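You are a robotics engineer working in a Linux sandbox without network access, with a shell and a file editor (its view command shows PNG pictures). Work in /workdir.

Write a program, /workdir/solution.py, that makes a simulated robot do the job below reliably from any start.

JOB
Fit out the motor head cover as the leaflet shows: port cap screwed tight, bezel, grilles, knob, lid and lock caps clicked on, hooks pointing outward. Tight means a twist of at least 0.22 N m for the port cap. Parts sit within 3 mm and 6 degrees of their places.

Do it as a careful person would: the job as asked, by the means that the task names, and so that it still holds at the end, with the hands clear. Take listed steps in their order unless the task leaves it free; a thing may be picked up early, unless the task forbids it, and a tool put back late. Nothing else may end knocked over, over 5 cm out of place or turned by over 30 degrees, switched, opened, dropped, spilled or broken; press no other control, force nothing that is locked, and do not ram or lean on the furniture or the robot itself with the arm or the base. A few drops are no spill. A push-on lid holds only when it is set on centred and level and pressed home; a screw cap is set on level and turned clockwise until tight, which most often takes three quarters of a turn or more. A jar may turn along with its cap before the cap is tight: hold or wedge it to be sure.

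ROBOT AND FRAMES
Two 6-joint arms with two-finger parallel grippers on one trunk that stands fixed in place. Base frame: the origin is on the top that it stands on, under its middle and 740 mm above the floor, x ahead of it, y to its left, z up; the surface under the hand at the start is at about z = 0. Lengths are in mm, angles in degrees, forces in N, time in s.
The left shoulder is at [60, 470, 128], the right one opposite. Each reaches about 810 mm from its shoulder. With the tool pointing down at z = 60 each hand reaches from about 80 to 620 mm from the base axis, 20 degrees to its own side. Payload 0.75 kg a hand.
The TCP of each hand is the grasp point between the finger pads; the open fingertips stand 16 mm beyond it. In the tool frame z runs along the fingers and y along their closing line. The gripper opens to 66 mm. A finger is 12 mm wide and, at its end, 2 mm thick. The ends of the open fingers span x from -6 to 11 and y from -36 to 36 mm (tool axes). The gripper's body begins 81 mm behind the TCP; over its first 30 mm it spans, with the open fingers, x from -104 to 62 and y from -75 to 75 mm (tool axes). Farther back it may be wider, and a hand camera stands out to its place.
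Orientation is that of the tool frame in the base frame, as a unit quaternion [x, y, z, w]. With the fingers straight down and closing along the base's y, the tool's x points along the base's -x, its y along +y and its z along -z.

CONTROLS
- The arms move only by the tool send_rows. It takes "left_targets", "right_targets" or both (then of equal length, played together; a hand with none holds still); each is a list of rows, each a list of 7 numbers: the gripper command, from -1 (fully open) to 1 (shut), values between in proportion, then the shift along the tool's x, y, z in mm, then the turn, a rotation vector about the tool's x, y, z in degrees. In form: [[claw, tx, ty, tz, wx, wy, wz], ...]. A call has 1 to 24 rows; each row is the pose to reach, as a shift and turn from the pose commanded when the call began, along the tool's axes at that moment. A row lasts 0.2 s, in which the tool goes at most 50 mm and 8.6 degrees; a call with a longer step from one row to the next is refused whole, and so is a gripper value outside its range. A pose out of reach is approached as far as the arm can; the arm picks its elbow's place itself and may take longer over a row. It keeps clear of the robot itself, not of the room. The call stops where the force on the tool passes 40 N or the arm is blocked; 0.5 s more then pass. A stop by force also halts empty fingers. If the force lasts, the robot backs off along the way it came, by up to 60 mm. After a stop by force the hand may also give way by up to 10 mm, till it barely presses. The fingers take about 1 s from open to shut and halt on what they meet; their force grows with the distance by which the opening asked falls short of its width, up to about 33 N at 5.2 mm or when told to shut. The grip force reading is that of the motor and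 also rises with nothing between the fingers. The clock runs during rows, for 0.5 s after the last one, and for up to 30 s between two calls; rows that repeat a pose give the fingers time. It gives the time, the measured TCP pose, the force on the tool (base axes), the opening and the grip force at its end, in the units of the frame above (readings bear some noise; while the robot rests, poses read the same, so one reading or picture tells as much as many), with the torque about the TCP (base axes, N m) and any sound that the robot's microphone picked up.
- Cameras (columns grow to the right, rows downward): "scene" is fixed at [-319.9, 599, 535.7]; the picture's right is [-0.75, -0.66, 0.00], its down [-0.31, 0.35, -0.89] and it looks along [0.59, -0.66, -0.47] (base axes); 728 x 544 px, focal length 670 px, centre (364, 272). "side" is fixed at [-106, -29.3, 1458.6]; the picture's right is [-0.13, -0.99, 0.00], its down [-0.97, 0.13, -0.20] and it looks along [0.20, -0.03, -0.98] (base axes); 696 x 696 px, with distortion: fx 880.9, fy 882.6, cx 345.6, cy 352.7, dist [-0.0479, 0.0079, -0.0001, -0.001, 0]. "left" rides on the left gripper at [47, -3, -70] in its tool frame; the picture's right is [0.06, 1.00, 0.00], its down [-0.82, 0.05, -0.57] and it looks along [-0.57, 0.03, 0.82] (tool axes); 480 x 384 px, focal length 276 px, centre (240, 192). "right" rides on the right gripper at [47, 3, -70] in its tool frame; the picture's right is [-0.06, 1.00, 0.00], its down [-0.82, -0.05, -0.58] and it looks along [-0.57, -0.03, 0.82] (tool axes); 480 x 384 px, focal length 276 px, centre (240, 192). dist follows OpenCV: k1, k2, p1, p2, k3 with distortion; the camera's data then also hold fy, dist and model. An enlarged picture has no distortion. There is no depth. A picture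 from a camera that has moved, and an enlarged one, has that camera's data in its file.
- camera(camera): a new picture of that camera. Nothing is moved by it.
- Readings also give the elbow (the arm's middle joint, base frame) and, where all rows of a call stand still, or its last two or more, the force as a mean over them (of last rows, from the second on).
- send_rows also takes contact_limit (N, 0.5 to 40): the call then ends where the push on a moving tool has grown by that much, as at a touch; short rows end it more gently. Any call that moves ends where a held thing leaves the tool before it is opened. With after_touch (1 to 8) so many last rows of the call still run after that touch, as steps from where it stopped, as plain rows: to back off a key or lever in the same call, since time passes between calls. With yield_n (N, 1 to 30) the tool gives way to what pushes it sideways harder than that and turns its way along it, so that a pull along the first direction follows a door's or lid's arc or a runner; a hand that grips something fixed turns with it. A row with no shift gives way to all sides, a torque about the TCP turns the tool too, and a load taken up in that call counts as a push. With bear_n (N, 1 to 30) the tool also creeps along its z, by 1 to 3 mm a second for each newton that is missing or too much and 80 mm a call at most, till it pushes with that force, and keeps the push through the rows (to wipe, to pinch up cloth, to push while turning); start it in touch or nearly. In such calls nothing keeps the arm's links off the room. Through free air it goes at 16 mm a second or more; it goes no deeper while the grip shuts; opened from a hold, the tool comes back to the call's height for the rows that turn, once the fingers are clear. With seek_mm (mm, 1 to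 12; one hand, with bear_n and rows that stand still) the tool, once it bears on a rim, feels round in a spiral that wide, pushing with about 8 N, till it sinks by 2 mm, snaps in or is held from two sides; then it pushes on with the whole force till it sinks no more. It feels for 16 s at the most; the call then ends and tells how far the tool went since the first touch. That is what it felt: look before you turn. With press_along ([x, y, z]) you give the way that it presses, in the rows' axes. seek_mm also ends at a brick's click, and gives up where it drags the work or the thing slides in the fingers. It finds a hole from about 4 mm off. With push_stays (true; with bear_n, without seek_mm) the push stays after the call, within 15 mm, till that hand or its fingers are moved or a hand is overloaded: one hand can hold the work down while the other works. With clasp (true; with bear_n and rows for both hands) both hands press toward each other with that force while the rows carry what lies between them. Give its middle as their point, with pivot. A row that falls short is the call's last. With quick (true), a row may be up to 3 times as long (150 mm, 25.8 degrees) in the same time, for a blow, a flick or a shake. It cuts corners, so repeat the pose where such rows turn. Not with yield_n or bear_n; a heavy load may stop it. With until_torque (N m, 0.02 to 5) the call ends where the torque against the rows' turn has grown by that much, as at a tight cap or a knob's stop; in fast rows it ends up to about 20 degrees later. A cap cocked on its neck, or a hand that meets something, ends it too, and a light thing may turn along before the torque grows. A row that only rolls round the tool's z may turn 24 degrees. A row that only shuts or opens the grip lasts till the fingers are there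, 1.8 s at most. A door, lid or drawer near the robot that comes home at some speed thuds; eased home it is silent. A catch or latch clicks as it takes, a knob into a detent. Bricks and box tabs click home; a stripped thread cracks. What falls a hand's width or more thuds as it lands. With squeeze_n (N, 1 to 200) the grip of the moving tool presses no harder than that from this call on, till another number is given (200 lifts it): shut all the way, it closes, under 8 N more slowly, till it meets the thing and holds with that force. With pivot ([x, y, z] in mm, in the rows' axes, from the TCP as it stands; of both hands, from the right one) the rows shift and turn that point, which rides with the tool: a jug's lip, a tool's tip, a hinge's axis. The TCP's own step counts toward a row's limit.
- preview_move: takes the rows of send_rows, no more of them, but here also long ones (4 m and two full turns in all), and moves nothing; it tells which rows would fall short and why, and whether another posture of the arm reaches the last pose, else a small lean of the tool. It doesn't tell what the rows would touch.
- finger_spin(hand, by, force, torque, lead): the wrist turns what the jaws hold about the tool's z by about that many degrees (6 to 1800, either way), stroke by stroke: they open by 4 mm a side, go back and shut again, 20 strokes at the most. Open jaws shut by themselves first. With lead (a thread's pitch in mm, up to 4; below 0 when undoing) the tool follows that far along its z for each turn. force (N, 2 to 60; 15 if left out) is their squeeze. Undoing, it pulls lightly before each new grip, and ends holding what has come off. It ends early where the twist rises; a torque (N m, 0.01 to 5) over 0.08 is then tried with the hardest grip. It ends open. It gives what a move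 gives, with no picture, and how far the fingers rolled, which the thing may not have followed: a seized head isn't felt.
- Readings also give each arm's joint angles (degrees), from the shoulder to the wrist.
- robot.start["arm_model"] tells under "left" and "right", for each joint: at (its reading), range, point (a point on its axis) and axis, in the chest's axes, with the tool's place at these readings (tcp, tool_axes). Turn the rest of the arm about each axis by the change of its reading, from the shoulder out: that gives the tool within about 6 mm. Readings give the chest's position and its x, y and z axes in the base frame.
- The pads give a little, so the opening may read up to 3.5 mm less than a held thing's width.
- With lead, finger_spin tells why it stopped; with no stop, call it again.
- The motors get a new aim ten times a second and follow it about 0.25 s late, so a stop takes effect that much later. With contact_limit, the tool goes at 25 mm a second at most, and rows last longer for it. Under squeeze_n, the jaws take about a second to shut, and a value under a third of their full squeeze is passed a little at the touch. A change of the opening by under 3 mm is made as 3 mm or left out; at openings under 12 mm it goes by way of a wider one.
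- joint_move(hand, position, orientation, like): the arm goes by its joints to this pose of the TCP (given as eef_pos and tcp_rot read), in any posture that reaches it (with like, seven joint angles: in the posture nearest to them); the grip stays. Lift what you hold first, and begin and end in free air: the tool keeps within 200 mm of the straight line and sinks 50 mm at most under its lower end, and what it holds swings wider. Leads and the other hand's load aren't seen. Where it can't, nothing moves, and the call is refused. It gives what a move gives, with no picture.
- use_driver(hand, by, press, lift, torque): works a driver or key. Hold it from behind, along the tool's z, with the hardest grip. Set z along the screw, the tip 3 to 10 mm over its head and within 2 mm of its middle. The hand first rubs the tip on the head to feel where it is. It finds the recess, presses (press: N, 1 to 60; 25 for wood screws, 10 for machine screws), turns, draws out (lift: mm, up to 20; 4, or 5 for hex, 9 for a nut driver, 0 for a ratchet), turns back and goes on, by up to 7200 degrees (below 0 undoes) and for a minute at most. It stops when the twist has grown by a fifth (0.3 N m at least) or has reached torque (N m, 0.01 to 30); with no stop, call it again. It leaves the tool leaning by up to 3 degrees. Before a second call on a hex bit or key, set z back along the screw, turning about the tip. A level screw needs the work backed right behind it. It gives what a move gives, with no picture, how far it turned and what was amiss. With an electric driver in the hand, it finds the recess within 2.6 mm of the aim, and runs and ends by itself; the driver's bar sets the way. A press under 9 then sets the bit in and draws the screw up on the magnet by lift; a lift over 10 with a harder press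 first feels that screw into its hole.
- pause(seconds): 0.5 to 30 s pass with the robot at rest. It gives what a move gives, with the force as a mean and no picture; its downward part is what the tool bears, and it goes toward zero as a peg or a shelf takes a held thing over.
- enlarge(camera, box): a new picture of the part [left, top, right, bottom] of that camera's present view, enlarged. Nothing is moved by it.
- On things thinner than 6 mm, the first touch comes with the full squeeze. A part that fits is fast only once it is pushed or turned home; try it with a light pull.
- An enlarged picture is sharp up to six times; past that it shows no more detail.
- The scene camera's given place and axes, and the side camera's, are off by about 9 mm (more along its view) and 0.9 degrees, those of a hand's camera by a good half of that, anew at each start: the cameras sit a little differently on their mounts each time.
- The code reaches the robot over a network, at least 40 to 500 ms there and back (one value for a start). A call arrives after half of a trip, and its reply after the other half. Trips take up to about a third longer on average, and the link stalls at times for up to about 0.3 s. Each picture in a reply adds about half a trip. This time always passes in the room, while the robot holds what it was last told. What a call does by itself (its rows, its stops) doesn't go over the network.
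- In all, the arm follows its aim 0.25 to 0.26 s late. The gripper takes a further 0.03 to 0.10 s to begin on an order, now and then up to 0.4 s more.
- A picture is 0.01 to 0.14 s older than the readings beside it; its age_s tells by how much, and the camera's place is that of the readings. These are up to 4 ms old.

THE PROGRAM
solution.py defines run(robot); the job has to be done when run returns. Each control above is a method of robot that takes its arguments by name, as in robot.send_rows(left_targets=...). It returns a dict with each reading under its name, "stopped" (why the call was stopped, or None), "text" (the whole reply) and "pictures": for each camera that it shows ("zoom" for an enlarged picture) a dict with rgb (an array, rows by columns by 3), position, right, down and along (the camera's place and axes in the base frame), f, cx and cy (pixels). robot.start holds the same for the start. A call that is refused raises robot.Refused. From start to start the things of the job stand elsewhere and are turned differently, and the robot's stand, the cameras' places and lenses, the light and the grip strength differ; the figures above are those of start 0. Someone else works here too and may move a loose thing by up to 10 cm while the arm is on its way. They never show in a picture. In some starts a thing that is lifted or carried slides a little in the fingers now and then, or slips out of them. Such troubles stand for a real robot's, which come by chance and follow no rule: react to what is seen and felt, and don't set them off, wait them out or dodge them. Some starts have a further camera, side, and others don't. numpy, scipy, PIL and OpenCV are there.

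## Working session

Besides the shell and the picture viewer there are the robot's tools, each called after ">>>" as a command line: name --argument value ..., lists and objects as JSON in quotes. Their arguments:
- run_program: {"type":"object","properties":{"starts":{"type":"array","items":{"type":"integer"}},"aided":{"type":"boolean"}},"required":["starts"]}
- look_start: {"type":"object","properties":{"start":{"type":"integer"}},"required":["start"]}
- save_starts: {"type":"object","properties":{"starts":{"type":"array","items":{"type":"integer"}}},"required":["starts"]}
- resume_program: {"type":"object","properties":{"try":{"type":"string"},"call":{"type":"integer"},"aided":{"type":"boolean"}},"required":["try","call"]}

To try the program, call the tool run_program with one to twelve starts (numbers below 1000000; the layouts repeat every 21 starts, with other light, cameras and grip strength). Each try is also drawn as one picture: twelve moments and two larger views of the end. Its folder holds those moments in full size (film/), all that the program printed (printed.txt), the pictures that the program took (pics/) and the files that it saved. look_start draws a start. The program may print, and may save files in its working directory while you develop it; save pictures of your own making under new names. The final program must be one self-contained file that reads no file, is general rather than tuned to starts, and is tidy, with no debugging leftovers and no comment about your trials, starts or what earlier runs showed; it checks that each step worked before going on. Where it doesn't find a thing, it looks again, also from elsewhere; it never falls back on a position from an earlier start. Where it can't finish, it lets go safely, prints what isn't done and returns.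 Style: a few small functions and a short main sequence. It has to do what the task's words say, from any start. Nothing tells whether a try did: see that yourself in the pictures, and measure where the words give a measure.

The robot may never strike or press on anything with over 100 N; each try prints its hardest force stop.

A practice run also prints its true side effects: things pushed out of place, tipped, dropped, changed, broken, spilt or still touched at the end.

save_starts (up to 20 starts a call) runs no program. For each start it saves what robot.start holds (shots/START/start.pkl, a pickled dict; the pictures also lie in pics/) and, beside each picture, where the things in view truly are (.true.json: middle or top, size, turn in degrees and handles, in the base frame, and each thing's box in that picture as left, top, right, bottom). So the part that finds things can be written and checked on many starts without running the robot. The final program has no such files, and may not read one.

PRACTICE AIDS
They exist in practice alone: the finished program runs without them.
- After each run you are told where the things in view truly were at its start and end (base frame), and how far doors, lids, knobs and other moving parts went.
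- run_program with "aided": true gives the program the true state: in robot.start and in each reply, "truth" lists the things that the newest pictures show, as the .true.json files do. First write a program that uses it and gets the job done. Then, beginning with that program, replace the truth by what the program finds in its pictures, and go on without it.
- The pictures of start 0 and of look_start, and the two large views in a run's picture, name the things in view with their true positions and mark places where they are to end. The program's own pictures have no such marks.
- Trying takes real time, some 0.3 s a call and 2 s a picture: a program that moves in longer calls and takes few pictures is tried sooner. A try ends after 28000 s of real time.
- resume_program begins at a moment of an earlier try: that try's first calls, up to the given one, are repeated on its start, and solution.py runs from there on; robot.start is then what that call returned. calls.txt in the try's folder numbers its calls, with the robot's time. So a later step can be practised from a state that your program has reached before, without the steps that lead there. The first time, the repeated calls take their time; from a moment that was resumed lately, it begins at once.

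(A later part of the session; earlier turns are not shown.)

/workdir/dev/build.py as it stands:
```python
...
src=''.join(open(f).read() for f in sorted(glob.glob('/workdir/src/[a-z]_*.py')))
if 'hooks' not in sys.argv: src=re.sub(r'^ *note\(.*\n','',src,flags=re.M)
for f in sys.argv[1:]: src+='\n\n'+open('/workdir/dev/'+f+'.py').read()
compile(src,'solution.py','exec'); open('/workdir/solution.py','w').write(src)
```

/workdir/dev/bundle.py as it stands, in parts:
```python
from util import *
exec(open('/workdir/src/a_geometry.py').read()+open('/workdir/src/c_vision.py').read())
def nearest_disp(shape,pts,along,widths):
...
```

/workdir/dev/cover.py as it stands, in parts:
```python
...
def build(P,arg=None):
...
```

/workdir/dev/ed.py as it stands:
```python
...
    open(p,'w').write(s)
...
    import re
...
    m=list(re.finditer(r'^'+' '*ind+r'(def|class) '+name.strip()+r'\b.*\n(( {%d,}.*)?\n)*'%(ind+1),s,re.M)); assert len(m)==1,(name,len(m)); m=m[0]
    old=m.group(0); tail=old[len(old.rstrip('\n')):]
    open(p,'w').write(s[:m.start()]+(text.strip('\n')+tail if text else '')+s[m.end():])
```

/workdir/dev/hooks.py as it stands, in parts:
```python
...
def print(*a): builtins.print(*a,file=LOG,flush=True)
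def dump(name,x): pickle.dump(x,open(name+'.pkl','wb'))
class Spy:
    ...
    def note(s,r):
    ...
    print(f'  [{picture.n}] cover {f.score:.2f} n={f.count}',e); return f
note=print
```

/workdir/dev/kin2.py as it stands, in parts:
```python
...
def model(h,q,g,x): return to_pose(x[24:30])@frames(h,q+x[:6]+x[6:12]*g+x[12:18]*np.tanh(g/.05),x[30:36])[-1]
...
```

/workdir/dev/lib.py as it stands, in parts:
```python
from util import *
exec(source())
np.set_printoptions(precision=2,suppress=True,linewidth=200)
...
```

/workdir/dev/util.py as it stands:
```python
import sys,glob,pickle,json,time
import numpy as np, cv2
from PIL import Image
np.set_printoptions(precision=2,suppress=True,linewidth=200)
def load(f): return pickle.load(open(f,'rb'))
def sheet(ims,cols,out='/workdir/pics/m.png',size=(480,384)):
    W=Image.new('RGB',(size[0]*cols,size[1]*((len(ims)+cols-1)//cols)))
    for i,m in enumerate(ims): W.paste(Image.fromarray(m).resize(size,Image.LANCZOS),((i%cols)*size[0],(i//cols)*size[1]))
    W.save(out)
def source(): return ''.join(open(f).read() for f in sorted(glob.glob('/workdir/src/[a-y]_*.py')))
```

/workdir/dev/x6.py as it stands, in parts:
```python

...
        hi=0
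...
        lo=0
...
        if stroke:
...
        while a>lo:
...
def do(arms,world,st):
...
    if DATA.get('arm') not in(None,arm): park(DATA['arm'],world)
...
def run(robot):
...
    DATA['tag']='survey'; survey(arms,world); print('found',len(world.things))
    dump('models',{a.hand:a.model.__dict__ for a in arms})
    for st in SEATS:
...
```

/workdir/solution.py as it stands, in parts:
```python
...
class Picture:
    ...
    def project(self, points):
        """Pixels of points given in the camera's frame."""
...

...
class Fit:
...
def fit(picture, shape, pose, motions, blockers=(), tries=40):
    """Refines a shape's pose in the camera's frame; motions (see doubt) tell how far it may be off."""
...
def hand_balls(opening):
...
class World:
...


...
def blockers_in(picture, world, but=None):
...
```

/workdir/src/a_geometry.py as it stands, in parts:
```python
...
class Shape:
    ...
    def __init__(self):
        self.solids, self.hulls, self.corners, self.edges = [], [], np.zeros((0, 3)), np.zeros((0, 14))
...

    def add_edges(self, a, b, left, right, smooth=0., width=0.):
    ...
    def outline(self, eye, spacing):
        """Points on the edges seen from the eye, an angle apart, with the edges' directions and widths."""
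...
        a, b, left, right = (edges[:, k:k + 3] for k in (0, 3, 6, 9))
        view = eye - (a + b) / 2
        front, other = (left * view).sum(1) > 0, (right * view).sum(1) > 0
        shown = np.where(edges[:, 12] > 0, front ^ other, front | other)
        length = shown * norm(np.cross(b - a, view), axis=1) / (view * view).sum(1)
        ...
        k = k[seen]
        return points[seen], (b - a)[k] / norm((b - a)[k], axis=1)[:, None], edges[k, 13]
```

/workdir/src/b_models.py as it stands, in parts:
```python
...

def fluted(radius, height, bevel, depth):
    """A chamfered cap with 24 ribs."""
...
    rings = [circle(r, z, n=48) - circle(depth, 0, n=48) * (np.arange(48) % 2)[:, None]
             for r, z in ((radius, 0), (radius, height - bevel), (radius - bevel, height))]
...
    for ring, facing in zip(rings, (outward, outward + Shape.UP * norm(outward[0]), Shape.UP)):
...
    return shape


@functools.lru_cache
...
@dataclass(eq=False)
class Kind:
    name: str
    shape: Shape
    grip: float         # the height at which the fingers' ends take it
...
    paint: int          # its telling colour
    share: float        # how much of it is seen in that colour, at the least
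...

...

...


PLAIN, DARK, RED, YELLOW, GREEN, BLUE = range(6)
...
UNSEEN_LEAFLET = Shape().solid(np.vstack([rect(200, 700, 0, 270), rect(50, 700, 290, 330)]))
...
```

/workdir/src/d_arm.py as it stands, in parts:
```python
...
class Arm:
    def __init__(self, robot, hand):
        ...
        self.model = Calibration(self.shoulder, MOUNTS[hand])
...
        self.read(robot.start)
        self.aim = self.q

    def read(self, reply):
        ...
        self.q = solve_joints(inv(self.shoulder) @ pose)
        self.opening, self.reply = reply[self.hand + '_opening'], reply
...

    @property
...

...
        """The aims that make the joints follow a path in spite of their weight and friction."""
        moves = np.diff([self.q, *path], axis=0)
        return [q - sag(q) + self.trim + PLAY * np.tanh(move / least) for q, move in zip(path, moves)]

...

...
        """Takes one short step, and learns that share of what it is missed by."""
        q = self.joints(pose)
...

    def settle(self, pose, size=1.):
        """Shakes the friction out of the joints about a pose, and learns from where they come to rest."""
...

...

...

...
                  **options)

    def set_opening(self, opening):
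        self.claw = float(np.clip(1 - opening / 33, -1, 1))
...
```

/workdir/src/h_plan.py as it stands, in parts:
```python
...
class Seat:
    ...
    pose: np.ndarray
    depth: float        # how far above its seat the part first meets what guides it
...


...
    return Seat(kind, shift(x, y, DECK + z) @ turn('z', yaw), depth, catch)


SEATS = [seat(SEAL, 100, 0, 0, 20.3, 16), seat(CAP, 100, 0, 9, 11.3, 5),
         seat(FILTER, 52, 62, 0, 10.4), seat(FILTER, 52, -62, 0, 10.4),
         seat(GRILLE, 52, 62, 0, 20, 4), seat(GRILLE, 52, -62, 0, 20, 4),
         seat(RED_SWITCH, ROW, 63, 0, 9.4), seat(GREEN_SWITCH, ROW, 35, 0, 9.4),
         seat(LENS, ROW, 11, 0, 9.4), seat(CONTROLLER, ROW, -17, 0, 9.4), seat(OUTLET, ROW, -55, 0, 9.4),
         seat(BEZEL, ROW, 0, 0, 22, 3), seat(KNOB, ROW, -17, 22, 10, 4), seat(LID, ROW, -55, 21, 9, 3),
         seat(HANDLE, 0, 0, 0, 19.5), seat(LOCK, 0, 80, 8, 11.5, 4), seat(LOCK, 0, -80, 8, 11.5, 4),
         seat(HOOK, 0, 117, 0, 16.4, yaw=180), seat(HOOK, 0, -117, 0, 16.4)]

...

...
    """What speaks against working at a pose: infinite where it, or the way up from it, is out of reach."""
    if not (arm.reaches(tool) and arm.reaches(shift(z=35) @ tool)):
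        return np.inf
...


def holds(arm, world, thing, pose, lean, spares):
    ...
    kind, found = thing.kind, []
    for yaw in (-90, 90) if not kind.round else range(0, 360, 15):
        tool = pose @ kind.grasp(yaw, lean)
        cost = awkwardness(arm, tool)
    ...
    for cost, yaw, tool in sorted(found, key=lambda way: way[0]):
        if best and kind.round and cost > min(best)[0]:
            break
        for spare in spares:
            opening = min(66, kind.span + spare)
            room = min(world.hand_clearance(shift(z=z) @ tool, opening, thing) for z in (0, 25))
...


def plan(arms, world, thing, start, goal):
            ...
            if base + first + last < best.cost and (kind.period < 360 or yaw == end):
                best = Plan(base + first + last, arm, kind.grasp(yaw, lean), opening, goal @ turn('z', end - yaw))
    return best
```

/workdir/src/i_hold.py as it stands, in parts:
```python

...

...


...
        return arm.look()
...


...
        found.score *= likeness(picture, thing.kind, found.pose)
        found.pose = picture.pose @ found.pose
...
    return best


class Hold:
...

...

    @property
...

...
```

```bash
cd /workdir && python3 - <<'E'
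def sub(p,*pairs):
    s=open(p).read()
    for a,b in pairs:
        assert a in s,(p,a)
        s=s.replace(a,b)
    open(p,'w').write(s)
open('dev/ed.py','w').write('''def sub(p,*pairs):
    p='/workdir/'+p; s=open(p).read()
    for a,b in pairs:
        assert s.count(a)==1,(p,s.count(a),a)
        s=s.replace(a,b)
    open(p,'w').write(s)
def redef(p,name,text):
    """Replaces a top-level def/class or a method (name with leading spaces)."""
    import re
    p='/workdir/'+p; s=open(p).read(); ind=len(name)-len(name.lstrip())
    m=list(re.finditer(r'^'+' '*ind+r'(def|class) '+name.strip()+r'\\b.*\\n(( {%d,}.*)?\\n)*'%(ind+1),s,re.M)); assert len(m)==1,(name,len(m)); m=m[0]
    old=m.group(0); tail=old[len(old.rstrip('\\n')):]
    open(p,'w').write(s[:m.start()]+(text.strip('\\n')+tail if text else '')+s[m.end():])
''')
sub('src/a_geometry.py',
("np.zeros((0, 3)), np.zeros((0, 14))\n","np.zeros((0, 3)), np.zeros((0, 14))\n        self.detail = self      # what it looks like from close by\n"),
("        a, b, left, right = (self.edges[:, k:k + 3]","        edges = (self.detail if spacing * norm(eye) < 1.6 else self).edges\n        a, b, left, right = (edges[:, k:k + 3]"),
("np.where(self.edges[:, 12] > 0","np.where(edges[:, 12] > 0"),("[:, None], self.edges[k, 13]","[:, None], edges[k, 13]"))
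import sys; sys.path.insert(0,'dev')
from ed import redef
redef('src/b_models.py','fluted','''
def fluted(radius, height, bevel, depth):
    """A chamfered cap with 24 ribs."""
    shape = Shape().solid(peg(radius - depth / 2, 0, height, bevel))
    shape.detail, shape.solids = Shape(), Shape().solid(peg(radius - depth - .1, 0, height, bevel)).solids
    rings = [circle(r, z, n=48) - circle(depth, 0, n=48) * (np.arange(48) % 2)[:, None]
             for r, z in ((radius, 0), (radius, height - bevel), (radius - bevel, height))]
    outward, across = (np.cross(np.roll(rings[0], -k, 0) - rings[0], Shape.UP)[::k] for k in (1, 2))
    for ring, facing in zip(rings, (outward, outward + Shape.UP * norm(outward[0]), Shape.UP)):
        shape.detail.add_edges(ring, np.roll(ring, -1, 0), facing, facing)
    shape.detail.add_edges(rings[0][::2], rings[1][::2], across, np.roll(across, 1, 0), 1.)
    return shape
''')
redef('src/b_models.py','Kind','''
class Kind:
    name: str
    shape: Shape
    grip: float         # the height at which the fingers' ends take it
    period: float       # the turn after which it looks the same; 0 for a smooth round part
    paint: int          # its telling colour
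    share: float        # how much of it is seen in that colour, at the least
    wall: float = 0.    # the thickness of the wall by which a soft ring is taken

    def __post_init__(self):
        corners = self.shape.corners
        self.width, self.height, self.radius = np.ptp(corners[:, 0]), corners[:, 2].max(), norm(corners[:, :2], axis=1).max()
        self.span, self.round = self.wall or self.width, self.period < 90

    def grasp(self, heading, lean):
        """The tool's pose in the part's frame."""
        tip = 0, (self.width - self.span) / 2, self.grip + 5 * abs(np.sin(np.radians(lean)))
        return turn('z', heading) @ pointing(tip, 0, lean)
''')
import re
s=open('src/b_models.py').read()
s,n=re.subn(r"\), \d+, (\d+, \d+, [A-Z]+, \.\d+\))$",r"), \1",s,flags=re.M); print(n)
s=s.replace("3, 0, RED, .35)","4, 0, RED, .35, 5.6)")
open('src/b_models.py','w').write(s)
sub('src/d_arm.py',
("        self.claw, self.trim, self.white = -1., np.zeros(6), np.full(3, 200.)\n","        self.claw, self.trim, self.clicked = -1., np.zeros(6), False\n        self.view, self.white = Picture(robot.start['pictures'][hand]), np.full(3, 200.)\n"),
("reply[self.hand + '_opening'], reply\n","reply[self.hand + '_opening'], reply\n        self.clicked |= any(sound in str(reply.get('heard')) for sound in ('snap', 'click'))\n"),
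("    def settle(self, pose","""    def ease(self, pose, learning=0.):
        \"\"\"Takes one short step, and learns that share of what it is missed by.\"\"\"
        q = self.joints(pose)
        self.send([q - sag(q) + self.trim + PLAY * np.tanh((q - self.q) / .06)] * 2)
        self.trim = (self.trim + learning * (q - self.q)).clip(-1, 1)

    def settle(self, pose"""))
redef('src/d_arm.py','    pushing','''
    def strain(self, q, force, point, torque=(0, 0, 0)):
        """How far beyond these joint angles to aim so that the tool bears on a point with a force and a torque."""
        back = inv(self.model.base)
        return sag(q) - give(q, -back[:3, :3] @ force, apply(back, point), -back[:3, :3] @ torque)

    def push(self, force, point):
        """Bears down on a point from where the tool stands; with no force, it goes slack."""
        extra = self.strain(self.q, [0, 0, -force], point)
        aim = self.q - sag(self.q) + self.trim + extra + PLAY * np.tanh(2 * extra / PLAY)
        self.send(list(np.linspace(self.aim, aim, 4)[1:]))

    def rub(self, poses, force, point, **options):
        """Follows poses while bearing down on a point, with allowance for the drag there."""
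        path = [self.joints(pose) for pose in poses]
        ways = np.diff([apply(pose @ inv(self.tool), point) for pose in [self.tool, *poses]], axis=0) * [1, 1, 0]
        pushes = force * (.4 * ways / (norm(ways, axis=1)[:, None] + .2) - Shape.UP)
        self.send([aim + self.strain(q, push, point) for aim, q, push in zip(self.aims_along(path, .05), path, pushes)],
                  **options)
''')
sub('src/d_arm.py',("def aims_along(self, path):","def aims_along(self, path, least=.15):"),("np.tanh(move / .15)","np.tanh(move / least)"))
sub('src/h_plan.py',
("""first meets what guides it
""","""first meets what guides it
    catch: float        # how far above its seat it may be when it has to be pressed or turned
"""),
("def seat(kind, x, y, z, depth, yaw=0):","def seat(kind, x, y, z, depth, catch=0., yaw=0):"),("yaw), depth)","yaw), depth, catch)"),
("seat(SEAL, 100, 0, 0, 20.3), seat(CAP, 100, 0, 9, 11.3)","seat(SEAL, 100, 0, 0, 20.3, 16), seat(CAP, 100, 0, 9, 11.3, 5)"),
("62, 0, 20), seat(GRILLE, 52, -62, 0, 20)","62, 0, 20, 4), seat(GRILLE, 52, -62, 0, 20, 4)"),
("seat(BEZEL, ROW, 0, 0, 20), seat(KNOB, ROW, -17, 21, 11), seat(LID, ROW, -55, 21, 9)","seat(BEZEL, ROW, 0, 0, 22, 3), seat(KNOB, ROW, -17, 22, 10, 4), seat(LID, ROW, -55, 21, 9, 3)"),
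("seat(LOCK, 0, 80, 8, 11.5), seat(LOCK, 0, -80, 8, 11.5)","seat(LOCK, 0, 80, 8, 11.5, 4), seat(LOCK, 0, -80, 8, 11.5, 4)"),("16.4, 180)","16.4, yaw=180)"))
redef('src/h_plan.py','strain','''
def awkwardness(arm, tool):
    """What speaks against working at a pose: infinite where it, or the way up from it, is out of reach."""
    if not (arm.reaches(tool) and arm.reaches(shift(z=35) @ tool)):
        return np.inf
    q, balls = arm.joints(tool), hand_balls(66)[:12]
    from_shoulder = (norm(apply(inv(arm.model.base) @ tool, balls[:, :3])[:, :2], axis=1) - balls[:, 3]).min()
    return abs(q[3]) / 10 + abs(q[5]) / 15 + (max(0., 45 - q[2]) + max(0., 30 - q[4])) / 2 + 2 * max(0., 105 - from_shoulder)
''')
sub('src/h_plan.py',("if kind.period else range(0, 360, 15):","if not kind.round else range(0, 360, 15):"),
("pose @ pointing([0, 0, kind.grip + 5 * abs(np.sin(np.radians(lean)))], yaw, lean)","pose @ kind.grasp(yaw, lean)"),("strain(arm, tool)","awkwardness(arm, tool)"),
("not kind.period and cost","kind.round and cost"),("kind.width + spare","kind.span + spare"),
("                grasp = pointing([0, 0, kind.grip + 5 * abs(np.sin(np.radians(lean)))], yaw, lean)\n",""),("arm, grasp, opening, goal @","arm, kind.grasp(yaw, lean), opening, goal @"))
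open('src/i_hold.py','w').write('''

# ---------------------------------------------------------------- taking and setting down

STEADY, SLIPPED = [.15, .15, .15, .15, .15, .15], [3, .5, 3, 1, 6, 1]


def close_up(arm, thing):
    """A picture enlarged round a thing."""
    pixels = arm.view.project(apply(inv(arm.model.camera(arm.q)) @ thing.pose, thing.kind.shape.corners))
    half = arm.view.size / 2 * max(.4, ((np.ptp(pixels, axis=0) + 60) / arm.view.size).max())
    if half[0] > .42 * arm.view.size[0]:
        return arm.look()
    middle = ((pixels.min(0) + pixels.max(0)) / 2).clip(half, arm.view.size - half)
    return arm.look([*(middle - half), *(middle + half)])


def refit(picture, world, thing, frame, *slacks):
    """Fits a thing with ever wider slacks about a frame of its own; a wider one counts only where it fits better."""
    best, blockers = Fit(thing.pose), blockers_in(picture, world, thing)
    for slack in slacks:
        found = fit(picture, thing.kind.shape, inv(picture.pose) @ thing.pose, doubt(slack, frame), blockers, 80)
        found.score *= likeness(picture, thing.kind, found.pose)
        found.pose = picture.pose @ found.pose
        note(f'   [{picture.n}] refit {found.score:.2f}', to_vector(inv(thing.pose @ frame) @ found.pose @ frame))
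        if found.score > best.score + .04:
            best = found
    return best


class Hold:
    """A part between the fingers."""

    def __init__(self, arm, world, thing):
        self.arm, self.world, self.thing, self.grasp = arm, world, thing, inv(thing.pose) @ arm.tool

    @property
    def pose(self):
        return self.arm.tool @ inv(self.grasp)

    def check(self, *slacks):
        """Looks how the part sits in the fingers."""
        self.thing.pose = self.pose
        picture = close_up(self.arm, self.thing)
        self.thing.pose = self.pose
        pinch = shift(*apply(self.grasp, TIP - [0, 0, 4])) @ turn('z', yaw_of(self.grasp @ DOWN))
        found = refit(picture, self.world, self.thing, pinch, *slacks)
        if found.score < .2 or abs(self.arm.opening + 1 - self.thing.kind.span) > 3:
            raise Trouble(f'the {self.thing.kind.name} does not sit in the fingers')
        self.thing.pose, self.grasp = found.pose, inv(found.pose) @ self.arm.tool

    def carry(self, pose):
        self.arm.follow(route(self.arm, self.world, pose @ self.grasp, self.arm.opening, self.thing, self.grasp))

    def stir(self, pose, radius):
        """Rubs the part once round a small circle about a pose, so that it can drop into its guide."""
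        angles = np.arange(10) * np.pi / 4 + np.arctan2(*(self.pose - pose)[1::-1, 3])
        twist = 20 * radius / max(self.thing.kind.radius, 25)
        self.arm.rub([shift(radius * np.cos(a), radius * np.sin(a)) @ pose @ turn('z', twist * np.sin(1.5 * a)) @ self.grasp
                      for a in angles], 2.5, self.pose[:3, 3])

    def lower(self, goal, depth, enough):
        """Lets the part down from above its guide, stirring it where it is held up; tells whether it got low enough."""
        arm, radius = self.arm, 0.
        arm.settle(shift(z=depth + 12) @ goal @ self.grasp)
        for above in (10, 8, 6, 4, 2, 0, -2):
            arm.ease(shift(z=depth + above) @ goal @ self.grasp, .6 * (above > 2))
            note('    ease', above, to_vector(inv(goal) @ self.pose) - [0, 0, depth + above, 0, 0, 0]) if above < 5 else 0
        for _ in range(30):
            before = self.pose[:3, 3] - goal[:3, 3]
            if before[2] < enough or radius > 3:
                break
            if radius:
                self.stir(shift(z=before[2]) @ goal, radius)
            else:
                arm.ease(shift(*before * [.5, .5, 1] - [0, 0, 3]) @ goal @ self.grasp)
            note('    stir', radius, to_vector(inv(goal) @ self.pose))
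            radius = 0. if self.pose[2, 3] - goal[2, 3] < before[2] - 1 else radius + .6
        return self.pose[2, 3] - goal[2, 3] < enough

    def release(self):
        kind = self.thing.kind
        self.arm.push(0, self.pose[:3, 3])
        self.thing.pose = self.pose
        self.arm.grip(kind.span + 8)
        rise(self.arm, kind.height - kind.grip + 25, 6)


def rise(arm, height, step=12.):
    arm.follow(arm.line(arm.tool, shift(z=height) @ arm.tool, step))


def press(arm, point, forces):
    """Presses ever harder, till something clicks."""
    for force in forces:
        if not arm.clicked:
            arm.push(force, point)
            note('    press', force, apply(arm.tool, TIP) - point, arm.reply[arm.hand + '_ft_force'])


def track(arm, world, thing, slack):
    """Brings the pose of a thing on the bench up to date."""
    found = measure(arm.look() if slack > 2 else close_up(arm, thing), world, thing, slack, 1.5 * slack)
    note(f'   [{arm.robot.n}] track {found.score:.2f}', to_vector(inv(thing.pose) @ found.pose), 'z %.1f' % found.pose[2, 3])
    if found.score < .25:
        raise Lost(f'the {thing.kind.name} is not where it was')
    thing.pose = shift(*found.pose[:3, 3]) @ turn('z', yaw_of(found.pose))


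class Lost(Trouble):
    """A thing has to be looked for."""


def take(world, thing, way):
    arm, clear = way.arm, thing.kind.height - thing.kind.grip + 8
    arm.set_opening(66)
    arm.follow(route(arm, world, shift(z=clear + 30) @ thing.pose @ way.grasp, 66))
    track(arm, world, thing, 5)
    arm.set_opening(way.opening)
    arm.follow(arm.line(arm.tool, shift(z=clear) @ thing.pose @ way.grasp))
    arm.settle(shift(z=clear) @ thing.pose @ way.grasp)
    track(arm, world, thing, 1.5)
    tool = thing.pose @ way.grasp
    arm.follow(arm.line(shift(z=clear) @ tool, shift(z=4) @ tool, 4))
    for above in (2, 0):
        arm.ease(shift(z=above) @ tool, .7)
    note('    down', apply(arm.tool, TIP) - apply(tool, TIP))
    arm.push(0, thing.pose[:3, 3])
    arm.grip(0)
    hold = Hold(arm, world, thing)
    hold.check([.5, 1.5, .3, .3, .3, 2])
    rise(arm, 15, 8)
    return hold


def insert(hold, seat, goal):
    """Sets a held part into its guide, as deep as it goes without force."""
    hold.carry(shift(z=max(seat.depth + 14, 0)) @ goal)
    for _ in range(4):
        hold.check(STEADY, SLIPPED)
        if hold.lower(goal, seat.depth, seat.catch + 1.5):
            return
        hold.arm.follow(hold.arm.line(hold.arm.tool, shift(z=seat.depth + 12) @ goal @ hold.grasp, 5))
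    raise Trouble(f'the {seat.kind.name} does not go in')
''')
open('dev/build.py','w').write('''import sys,glob,re
src=''.join(open(f).read() for f in sorted(glob.glob('/workdir/src/[a-z]_*.py')))
if 'hooks' not in sys.argv: src=re.sub(r'^ *note\\(.*\\n','',src,flags=re.M)
for f in sys.argv[1:]: src+='\\n\\n'+open('/workdir/dev/'+f+'.py').read()
compile(src,'solution.py','exec'); open('/workdir/solution.py','w').write(src)
''')
open('dev/hooks.py','a').write("note=print\n")
open('dev/x6.py','w').write('''
def screw_test(hold,goal):
    arm=hold.arm; k=CAP; total=0; top=DATA['top']
    for stroke in range(14):
        z=hold.pose[2,3]-goal[2,3]; at=lambda a,z:shift(z=z)@goal@turn('z',a)@hold.grasp
        ok=lambda a:arm.reaches(at(a,z)) and hold.world.hand_clearance(at(a,z),54,hold.thing)>2
        hi=0
        while hi<90 and ok(hi+10): hi+=10
        lo=0
        while lo>-90 and ok(lo-10): lo-=10
        if stroke:
            arm.push(0,goal[:3,3]); arm.grip(54); arm.follow([arm.joints(at(a,z)) for a in range(lo,hi+1,5)]); arm.settle(at(hi,z),.6); arm.ease(at(hi,z)); arm.grip(0)
        a=hi if stroke else 0; step=10
        while a>lo:
            arm.rub([at(b,z) for b in np.linspace(a,a-step,4)[1:]],4,hold.pose[:3,3]); a-=step; total+=step; z=hold.pose[2,3]-goal[2,3]
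            m=arm.reply[arm.hand+'_moment']; print('    turn',total,to_vector(inv(goal@turn('z',a))@hold.pose),m,arm.reply[arm.hand+'_ft_force'],'%.2f'%(arm.aim-arm.q)[5])
            if abs(m[2])>.25: step=3
            if abs(m[2])>top or total>1300: return
def do(arms,world,st):
    goal=shift(z=st.depth*(st.kind is SEAL))@st.pose
    P,thing=min(((plan(arms,world,th,th.pose,goal),th) for th in world.things if th.kind is st.kind and not th.fitted),key=lambda x:x[0].cost)
    arm,k=P.arm,st.kind; print('==',k.name,arm.hand,'lean %.0f'%(180-tilt_of(P.grasp)),P.opening,'t',arm.reply['t'],int(time.time()-T0))
    goal=P.goal.copy(); goal[2,3]=st.pose[2,3]
    if DATA.get('arm') not in(None,arm): park(DATA['arm'],world)
    DATA['arm']=arm; DATA['tag']='pick '+k.name; DATA['thing']=thing
    hold=take(world,thing,P); DATA['tag']='hand '+k.name; arm.clicked=False
    insert(hold,st,goal)
    if k is CAP: press(arm,goal[:3,3],(6,)); screw_test(hold,goal)
    elif k is not SEAL: press(arm,goal[:3,3],(8,13,18,24,30) if st.catch else (5,))
    hold.release(); thing.pose,thing.fitted=goal,True
    DATA['tag']='seat '+k.name; arm.grip(66); p=close_up(arm,thing)
    refit(p,world,thing,np.eye(4),[.5,.5,1,.5,.5,5 if k.round else 1],[2,2,6,5,5,4])
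    print('   SEAT',k.name,arm.clicked,[(t['foot_top_z'],t['tilt']) for t in arm.robot.last.get('truth') or [] if NAME[k.name] in t['name']])
NAME={k.name:k.name.split()[0] for k in KINDS}; NAME['port cap']='port'; NAME['outlet']='tool outlet'
def run(robot):
    robot=Spy(robot); DATA['world']=world=World(); arms=[Arm(robot,h) for h in('left','right')]; DATA['top']=(.55,.9)[int(abs(robot.start['left_eef_pos'][0])*10)%2]
    DATA['tag']='survey'; survey(arms,world); print('found',len(world.things))
    dump('models',{a.hand:a.model.__dict__ for a in arms})
    for st in SEATS:
      for attempt in range(2):
        try: do(arms,world,st); break
        except Lost as e:
            print('LOST',e); a=DATA['arm']; world.things.remove(DATA['thing']); a.set_opening(66); rise(a,130,30); sc,th=find(world,st.kind,[a.look()]); print('   refound',sc)
            if th: world.things.append(th); print('   moved by',to_vector(inv(DATA['thing'].pose)@th.pose))
        except Exception:
            print('ERR',traceback.format_exc()[-400:]); a=DATA['arm']
            try: a.look(); a.grip(66); a.reset(a.joints(shift(z=60)@a.tool)); a.look()
            except Exception: print(traceback.format_exc()[-200:]); return
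            break
    park(DATA['arm'],world); print(time.time()-T0)
''')
E
tail -17 src/b_models.py | cut -c1-150; python3 dev/build.py hooks x6
```

```text
15
SEAL = Kind('seal', Shape().solid(lathe((23, 0), (23, 9))).hole(circle(17.4, 9), 12), 4, 0, RED, .35, 5.6)
CAP = Kind('port cap', fluted(22, 22, 1.5, 1), 9, 15, PLAIN, .85)
FILTER = Kind('filter', Shape().solid(box(39.2, 55.3, 0, 20)).line(rect(33.6, 49.5, 20)), 14, 180, GREEN, .12)
GRILLE = Kind('grille', grille_shape(), 12, 180, PLAIN, .3)
RED_SWITCH = Kind('red switch', switch_shape(), 14, 180, RED, .2)
GREEN_SWITCH = Kind('green switch', switch_shape(), 14, 180, GREEN, .2)
LENS = Kind('lens', Shape().solid(lathe((6, 0), (6, 21.6), (3.6, 24))), 15, 0, YELLOW, .5)
CONTROLLER = Kind('controller', Shape().solid(box(28, 26, 0, 17, 1.2)).solid(peg(5, 17, 22, .8, n=20))
                  .solid(peg(3, 22, 32, .8, n=20)), 12, 180, BLUE, .6)
OUTLET = Kind('outlet', outlet_shape(), 12, 180, PLAIN, .8)
BEZEL = Kind('bezel', bezel_shape(), 11, 360, RED, .6)
KNOB = Kind('knob', fluted(13, 16, 1.5, .83), 7, 15, DARK, .6)
LID = Kind('lid', Shape().solid(peg(19.5, 0, 14, 1.6)), 6, 0, BLUE, .8)
HANDLE = Kind('handle', handle_shape(), 49, 180, RED, .6)
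LOCK = Kind('lock cap', Shape().solid(peg(10, 0, 18, 1.6)), 9, 0, GREEN, .8)
HOOK = Kind('hook', Shape().solid(box(22, 14, 0, 42, 1.2)).solid(box(21.9, 22, 35, 41.95, 1.6, 0, -15)), 28, 360, YELLOW, .7)
KINDS = (SEAL, CAP, FILTER, GRILLE, RED_SWITCH, GREEN_SWITCH, LENS, CONTROLLER, OUTLET, BEZEL, KNOB, LID, HANDLE, LOCK, HOOK)
```

```bash
cd /workdir && sed -i 's/^exec(source())/note=lambda *a:0\nexec(source())/' dev/lib.py && cat dev/t12.py && cd dev && timeout 300 python3 t12.py 6 16 2>&1 | cut -c1-600
```

```text
from lib import *
for s in STARTS11:
    arms,w=setup(s); out=[]; t=time.time()
    for st in SEATS:
        p,th=min(((plan(arms,w,th,th.pose,st.pose),th) for th in w.things if th.kind is st.kind and not th.fitted),key=lambda x:x[0].cost)
        out.append(st.kind.name[:3]+(':--' if p.arm is None else f':{p.arm.hand[0]}{180-tilt_of(p.grasp):.0f}/{p.cost:.0f}')); th.pose=st.pose; th.fitted=True
    print(s,*out,'%.0fs'%(time.time()-t))
0 sea:-- por:r0/2 fil:r0/8 fil:r10/12 gri:r0/8 gri:r0/9 red:l25/37 gre:l0/5 len:l10/4 con:l15/19 out:l20/33 bez:l10/9 kno:l15/6 lid:l25/24 han:l20/21 loc:r0/2 loc:r5/4 hoo:r0/7 hoo:r0/10 3s
3 sea:-- por:r25/25 fil:l25/33 fil:r5/8 gri:r35/49 gri:r5/9 red:l0/4 gre:l0/6 len:l0/2 con:l0/14 out:l0/14 bez:l0/7 kno:l0/1 lid:l0/1 han:l0/8 loc:r30/40 loc:r0/3 hoo:r40/94 hoo:r15/15 3s
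6 sea:-- por:r5/1 fil:r10/13 fil:r0/10 gri:r10/11 gri:r0/8 red:l0/3 gre:l0/6 len:l0/2 con:l5/15 out:l15/22 bez:l5/6 kno:l10/3 lid:l15/8 han:l15/14 loc:r5/4 loc:r0/5 hoo:r15/16 hoo:r0/10 2s
7 sea:-- por:r5/2 fil:r10/13 fil:r0/9 gri:r10/13 gri:r0/8 red:l0/3 gre:l0/5 len:l0/2 con:l5/13 out:l15/29 bez:l5/6 kno:l10/4 lid:l15/8 han:l15/15 loc:r10/6 loc:r0/4 hoo:r15/18 hoo:r0/11 2s
10 sea:-- por:r5/2 fil:r10/12 fil:r0/9 gri:r10/11 gri:r0/7 red:l0/3 gre:l0/6 len:l0/2 con:l5/17 out:l15/24 bez:l0/8 kno:l10/4 lid:l15/8 han:l15/14 loc:r5/4 loc:r5/4 hoo:r15/18 hoo:r0/9 2s
12 sea:-- por:r5/2 fil:l10/11 fil:r0/9 gri:r15/14 gri:r0/6 red:l0/5 gre:l0/3 len:l0/2 con:l0/13 out:l0/11 bez:l0/5 kno:l0/1 lid:l0/1 han:l0/7 loc:r10/8 loc:r0/4 hoo:r20/21 hoo:r10/8 2s
13 sea:-- por:r5/2 fil:r10/11 fil:r0/9 gri:r10/13 gri:r0/8 red:l5/8 gre:l0/5 len:l0/3 con:l5/14 out:l15/24 bez:l0/7 kno:l10/5 lid:l15/8 han:l15/15 loc:r5/5 loc:r0/4 hoo:r15/15 hoo:r0/7 2s
14 sea:-- por:r0/1 fil:r0/9 fil:r40/97 gri:r0/6 gri:r0/8 red:r10/12 gre:l5/5 len:l10/5 con:r5/12 out:l20/34 bez:l10/9 kno:l15/8 lid:l25/23 han:l20/20 loc:r0/2 loc:r0/4 hoo:r0/7 hoo:r0/10 3s
16 sea:-- por:r5/2 fil:r10/11 fil:r0/8 gri:r10/11 gri:r0/9 red:l0/4 gre:l0/6 len:l0/2 con:l5/14 out:l15/17 bez:l0/6 kno:l10/3 lid:l15/9 han:l15/16 loc:r5/5 loc:r5/5 hoo:r15/17 hoo:r0/9 2s
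18 sea:-- por:r20/19 fil:l25/28 fil:r5/7 gri:l25/28 gri:r5/7 red:l0/5 gre:l0/3 len:l0/3 con:l10/15 out:l0/15 bez:l0/6 kno:l0/1 lid:l0/1 han:l0/6 loc:r30/41 loc:r0/3 hoo:r40/92 hoo:r0/7 2s
```

>>> run_program --starts '[0,1,3,5,12,16]' --aided true

```text
start 0: the program ran to its end; ended at 1306 s after 914 calls; force stops 1, the hardest at 40 N; side effects: none; picture: runs/015_start0/film.png
truly, at the start (base frame, mm): red rocker switch middle [98.0, 34.0, 14.0], turned -77.0 degrees; green rocker switch middle [203.0, 176.0, 14.0], turned -89.0 degrees; pilot lens middle [257.0, 166.0, 12.0], turned -80.0 degrees; speed controller middle [164.0, 278.0, 16.0], turned -77.0 degrees; tool outlet middle [92.0, 270.0, 15.0], turned -79.0 degrees; port seal middle [204.0, -535.0, 5.0], turned -110.0 degrees; cover handle middle [424.0, 185.0, 30.0], turned -103.0 degrees; exhaust filter middle [150.0, -328.0, 10.0], turned -99.0 degrees; cord hook middle [432.0, -372.0, 21.0], turned 81.0 degrees; exhaust filter middle [49.0, -317.0, 10.0], turned -54.0 degrees; cord hook middle [426.0, -440.0, 21.0], turned -72.0 degrees; switch bezel middle [326.0, 213.0, 11.0], turned -92.0 degrees; speed knob middle [250.0, 208.0, 8.0], turned -115.0 degrees; outlet lid middle [143.0, 205.0, 7.0], turned -102.0 degrees; port cap middle [433.0, -503.0, 11.0], turned -72.0 degrees; exhaust grille middle [267.0, -345.0, 12.0], turned -72.0 degrees
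truly, at the end (base frame, mm): red rocker switch middle [218.0, -37.0, 70.0], turned -90.0 degrees; green rocker switch middle [218.0, -65.0, 69.0], turned -90.0 degrees; pilot lens middle [223.0, -90.0, 71.0], turned 79.0 degrees; speed controller middle [219.0, -117.0, 72.0], turned -90.0 degrees; tool outlet middle [218.0, -155.0, 72.0], turned 90.0 degrees; port seal middle [390.0, -100.0, 68.0], turned -8.0 degrees; cover handle middle [290.0, -100.0, 86.0], turned -90.0 degrees; exhaust filter middle [342.0, -38.0, 66.0], turned -90.0 degrees; cord hook middle [289.0, 26.0, 77.0], turned 90.0 degrees; exhaust filter middle [342.0, -162.0, 66.0], turned -90.0 degrees; cord hook middle [291.0, -226.0, 77.0], turned -90.0 degrees; switch bezel middle [218.0, -100.0, 69.0], turned -89.0 degrees; speed knob middle [218.0, -117.0, 87.0], turned -134.0 degrees; outlet lid middle [218.0, -155.0, 86.0], turned -100.0 degrees; port cap middle [359.0, -96.0, 78.0], turned 83.0 degrees; exhaust grille middle [342.0, -38.0, 68.0], turned -90.0 degrees

start 1: the program ran to its end; ended at 1570 s after 992 calls; force stops 1, the hardest at 40 N; side effects: none; picture: runs/015_start1/film.png
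truly, at the start (base frame, mm): red rocker switch middle [111.0, 64.0, 14.0], turned -124.0 degrees; green rocker switch middle [263.0, 131.0, 14.0], turned -80.0 degrees; pilot lens middle [283.0, 180.0, 12.0], turned -83.0 degrees; speed controller middle [115.0, 155.0, 16.0], turned -58.0 degrees; tool outlet middle [101.0, 309.0, 15.0], turned -86.0 degrees; port seal middle [231.0, -379.0, 5.0], turned -112.0 degrees; cover handle middle [449.0, 216.0, 30.0], turned -86.0 degrees; exhaust filter middle [133.0, -261.0, 10.0], turned -68.0 degrees; cord hook middle [464.0, -273.0, 21.0], turned 76.0 degrees; exhaust filter middle [210.0, -265.0, 10.0], turned -58.0 degrees; cord hook middle [468.0, -343.0, 21.0], turned -93.0 degrees; switch bezel middle [374.0, 252.0, 11.0], turned -94.0 degrees; speed knob middle [216.0, 133.0, 8.0], turned -87.0 degrees; outlet lid middle [214.0, 201.0, 7.0], turned -98.0 degrees; port cap middle [446.0, -450.0, 11.0], turned -111.0 degrees; exhaust grille middle [318.0, -270.0, 12.0], turned -106.0 degrees
truly, at the end (base frame, mm): red rocker switch middle [267.0, 13.0, 70.0], turned -90.0 degrees; green rocker switch middle [268.0, -15.0, 70.0], turned -91.0 degrees; pilot lens middle [263.0, -38.0, 71.0], turned -113.0 degrees; speed controller middle [268.0, -67.0, 73.0], turned -90.0 degrees; tool outlet middle [268.0, -106.0, 72.0], turned 90.0 degrees; port seal middle [222.0, -476.0, 5.0], turned -107.0 degrees; cover handle middle [339.0, -50.0, 86.0], turned -90.0 degrees; exhaust filter middle [391.0, 12.0, 66.0], turned -90.0 degrees; cord hook middle [339.0, 76.0, 77.0], turned 90.0 degrees; exhaust filter middle [392.0, -111.0, 66.0], turned -90.0 degrees; cord hook middle [340.0, -177.0, 77.0], turned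 -90.0 degrees; switch bezel middle [268.0, -50.0, 69.0], turned -90.0 degrees; speed knob middle [268.0, -68.0, 87.0], turned -90.0 degrees; outlet lid middle [268.0, -106.0, 86.0], turned -116.0 degrees; port cap middle [440.0, -50.0, 84.0], turned -74.0 degrees; exhaust grille middle [391.0, 12.0, 68.0], turned -90.0 degrees

start 3: the program ran to its end; ended at 1154 s after 772 calls; force stops 0; side effects: none; picture: runs/015_start3/film.png
truly, at the start (base frame, mm): red rocker switch middle [224.0, 254.0, 14.0], turned -68.0 degrees; green rocker switch middle [334.0, 241.0, 14.0], turned -83.0 degrees; pilot lens middle [278.0, 264.0, 12.0], turned -69.0 degrees; speed controller middle [135.0, 265.0, 16.0], turned -119.0 degrees; tool outlet middle [362.0, 484.0, 15.0], turned -127.0 degrees; port seal middle [173.0, -348.0, 5.0], turned -57.0 degrees; cover handle middle [467.0, 392.0, 30.0], turned -104.0 degrees; exhaust filter middle [163.0, -190.0, 10.0], turned -100.0 degrees; cord hook middle [460.0, -214.0, 21.0], turned 104.0 degrees; exhaust filter middle [232.0, -220.0, 10.0], turned -107.0 degrees; cord hook middle [568.0, -246.0, 21.0], turned -98.0 degrees; switch bezel middle [371.0, 360.0, 11.0], turned -92.0 degrees; speed knob middle [246.0, 338.0, 8.0], turned -85.0 degrees; outlet lid middle [190.0, 342.0, 7.0], turned -73.0 degrees; port cap middle [328.0, -359.0, 11.0], turned -93.0 degrees; exhaust grille middle [309.0, -188.0, 12.0], turned -94.0 degrees
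truly, at the end (base frame, mm): red rocker switch middle [267.0, 113.0, 70.0], turned -89.0 degrees; green rocker switch middle [268.0, 85.0, 70.0], turned -90.0 degrees; pilot lens middle [268.0, 61.0, 68.0], turned -113.0 degrees; speed controller middle [269.0, 33.0, 72.0], turned -90.0 degrees; tool outlet middle [269.0, -5.0, 71.0], turned 91.0 degrees; port seal middle [443.0, 48.0, 75.0], turned 107.0 degrees; cover handle middle [341.0, 51.0, 86.0], turned 91.0 degrees; exhaust filter middle [392.0, 113.0, 66.0], turned -89.0 degrees; cord hook middle [340.0, 177.0, 77.0], turned 91.0 degrees; exhaust filter middle [393.0, -11.0, 66.0], turned -90.0 degrees; cord hook middle [341.0, -75.0, 77.0], turned -90.0 degrees; switch bezel middle [268.0, 50.0, 67.0], turned -89.0 degrees; speed knob middle [269.0, 33.0, 86.0], turned -104.0 degrees; outlet lid middle [269.0, -5.0, 84.0], turned -86.0 degrees; port cap middle [438.0, 125.0, 67.0], turned 118.0 degrees; exhaust grille middle [393.0, -11.0, 68.0], turned -90.0 degrees

start 5: the program ran to its end; ended at 1459 s after 847 calls; force stops 0; side effects: none; picture: runs/015_start5/film.png
truly, at the start (base frame, mm): red rocker switch middle [179.0, 195.0, 14.0], turned -115.0 degrees; green rocker switch middle [99.0, 90.0, 14.0], turned -100.0 degrees; pilot lens middle [305.0, 195.0, 12.0], turned -74.0 degrees; speed controller middle [125.0, 209.0, 16.0], turned -91.0 degrees; tool outlet middle [149.0, 265.0, 15.0], turned -108.0 degrees; port seal middle [230.0, -455.0, 5.0], turned -71.0 degrees; cover handle middle [524.0, 196.0, 30.0], turned -88.0 degrees; exhaust filter middle [248.0, -251.0, 10.0], turned -111.0 degrees; cord hook middle [456.0, -242.0, 21.0], turned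 92.0 degrees; exhaust filter middle [115.0, -256.0, 10.0], turned -53.0 degrees; cord hook middle [383.0, -424.0, 21.0], turned -95.0 degrees; switch bezel middle [458.0, 240.0, 11.0], turned -93.0 degrees; speed knob middle [218.0, 252.0, 8.0], turned -84.0 degrees; outlet lid middle [382.0, 238.0, 7.0], turned -70.0 degrees; port cap middle [398.0, -495.0, 11.0], turned -75.0 degrees; exhaust grille middle [325.0, -290.0, 12.0], turned -87.0 degrees
truly, at the end (base frame, mm): red rocker switch middle [268.0, 13.0, 70.0], turned -90.0 degrees; green rocker switch middle [268.0, -15.0, 70.0], turned -90.0 degrees; pilot lens middle [267.0, -35.0, 72.0], turned -118.0 degrees; speed controller middle [267.0, -67.0, 72.0], turned -90.0 degrees; tool outlet middle [267.0, -105.0, 71.0], turned -91.0 degrees; port seal middle [439.0, -52.0, 75.0], turned -12.0 degrees; cover handle middle [339.0, -51.0, 86.0], turned -90.0 degrees; exhaust filter middle [391.0, 10.0, 66.0], turned -90.0 degrees; cord hook middle [340.0, 76.0, 77.0], turned 90.0 degrees; exhaust filter middle [181.0, -296.0, 10.0], turned -51.0 degrees; cord hook middle [339.0, -177.0, 77.0], turned -90.0 degrees; switch bezel middle [458.0, 240.0, 11.0], turned -93.0 degrees; speed knob middle [267.0, -67.0, 86.0], turned -90.0 degrees; outlet lid middle [267.0, -105.0, 84.0], turned -116.0 degrees; port cap middle [440.0, -50.0, 90.0], turned -29.0 degrees; exhaust grille middle [391.0, 11.0, 68.0], turned -90.0 degrees

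start 12: the program ran to its end; ended at 1465 s after 987 calls; force stops 0; side effects: none; picture: runs/015_start12/film.png
truly, at the start (base frame, mm): red rocker switch middle [110.0, 193.0, 14.0], turned -113.0 degrees; green rocker switch middle [159.0, 235.0, 14.0], turned -65.0 degrees; pilot lens middle [234.0, 216.0, 12.0], turned -55.0 degrees; speed controller middle [160.0, 325.0, 16.0], turned -94.0 degrees; tool outlet middle [70.0, 272.0, 15.0], turned -77.0 degrees; port seal middle [273.0, -452.0, 5.0], turned -111.0 degrees; cover handle middle [440.0, 284.0, 30.0], turned -95.0 degrees; exhaust filter middle [59.0, -138.0, 10.0], turned -100.0 degrees; cord hook middle [389.0, -267.0, 21.0], turned 68.0 degrees; exhaust filter middle [57.0, -237.0, 10.0], turned -59.0 degrees; cord hook middle [535.0, -232.0, 21.0], turned -121.0 degrees; switch bezel middle [355.0, 289.0, 11.0], turned -73.0 degrees; speed knob middle [168.0, 183.0, 8.0], turned -68.0 degrees; outlet lid middle [217.0, 390.0, 7.0], turned -113.0 degrees; port cap middle [360.0, -390.0, 11.0], turned -104.0 degrees; exhaust grille middle [274.0, -223.0, 12.0], turned -93.0 degrees
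truly, at the end (base frame, mm): red rocker switch middle [218.0, 64.0, 70.0], turned -89.0 degrees; green rocker switch middle [218.0, 35.0, 70.0], turned -89.0 degrees; pilot lens middle [213.0, 13.0, 71.0], turned -120.0 degrees; speed controller middle [218.0, -17.0, 73.0], turned -90.0 degrees; tool outlet middle [219.0, -55.0, 72.0], turned -90.0 degrees; port seal middle [390.0, 2.0, 72.0], turned -69.0 degrees; cover handle middle [290.0, 2.0, 86.0], turned -89.0 degrees; exhaust filter middle [341.0, 63.0, 66.0], turned -90.0 degrees; cord hook middle [288.0, 127.0, 77.0], turned 90.0 degrees; exhaust filter middle [343.0, -60.0, 66.0], turned -90.0 degrees; cord hook middle [291.0, -125.0, 77.0], turned -90.0 degrees; switch bezel middle [218.0, 0.0, 69.0], turned -90.0 degrees; speed knob middle [219.0, -17.0, 87.0], turned -75.0 degrees; outlet lid middle [219.0, -55.0, 86.0], turned -158.0 degrees; port cap middle [391.0, 8.0, 87.0], turned 4.0 degrees; exhaust grille middle [341.0, 64.0, 68.0], turned -89.0 degrees

start 16: the program ran to its end; ended at 1178 s after 869 calls; force stops 0; side effects: none; picture: runs/015_start16/film.png
truly, at the start (base frame, mm): red rocker switch middle [239.0, 179.0, 14.0], turned -84.0 degrees; green rocker switch middle [226.0, 229.0, 14.0], turned -104.0 degrees; pilot lens middle [252.0, 127.0, 12.0], turned -79.0 degrees; speed controller middle [136.0, 276.0, 16.0], turned -100.0 degrees; tool outlet middle [160.0, 212.0, 15.0], turned -74.0 degrees; port seal middle [115.0, -346.0, 5.0], turned -76.0 degrees; cover handle middle [446.0, 250.0, 30.0], turned -98.0 degrees; exhaust filter middle [160.0, -261.0, 10.0], turned -104.0 degrees; cord hook middle [447.0, -240.0, 21.0], turned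 90.0 degrees; exhaust filter middle [237.0, -304.0, 10.0], turned -121.0 degrees; cord hook middle [437.0, -370.0, 21.0], turned -79.0 degrees; switch bezel middle [371.0, 237.0, 11.0], turned -87.0 degrees; speed knob middle [295.0, 232.0, 8.0], turned -76.0 degrees; outlet lid middle [282.0, 296.0, 7.0], turned -90.0 degrees; port cap middle [388.0, -444.0, 11.0], turned -93.0 degrees; exhaust grille middle [325.0, -285.0, 12.0], turned -88.0 degrees
truly, at the end (base frame, mm): red rocker switch middle [267.0, 12.0, 70.0], turned -90.0 degrees; green rocker switch middle [267.0, -15.0, 70.0], turned -91.0 degrees; pilot lens middle [223.0, -48.0, 62.0], turned -158.0 degrees; speed controller middle [267.0, -68.0, 72.0], turned -90.0 degrees; tool outlet middle [268.0, -106.0, 71.0], turned -90.0 degrees; port seal middle [115.0, -346.0, 5.0], turned -76.0 degrees; cover handle middle [339.0, -50.0, 86.0], turned -90.0 degrees; exhaust filter middle [392.0, 12.0, 66.0], turned -90.0 degrees; cord hook middle [339.0, 76.0, 77.0], turned 90.0 degrees; exhaust filter middle [391.0, -112.0, 66.0], turned -90.0 degrees; cord hook middle [340.0, -177.0, 77.0], turned -90.0 degrees; switch bezel middle [267.0, -50.0, 67.0], turned -90.0 degrees; speed knob middle [267.0, -68.0, 86.0], turned -105.0 degrees; outlet lid middle [268.0, -106.0, 84.0], turned -118.0 degrees; port cap middle [424.0, -39.0, 80.0], turned -74.0 degrees; exhaust grille middle [391.0, 12.0, 68.0], turned -90.0 degrees
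```

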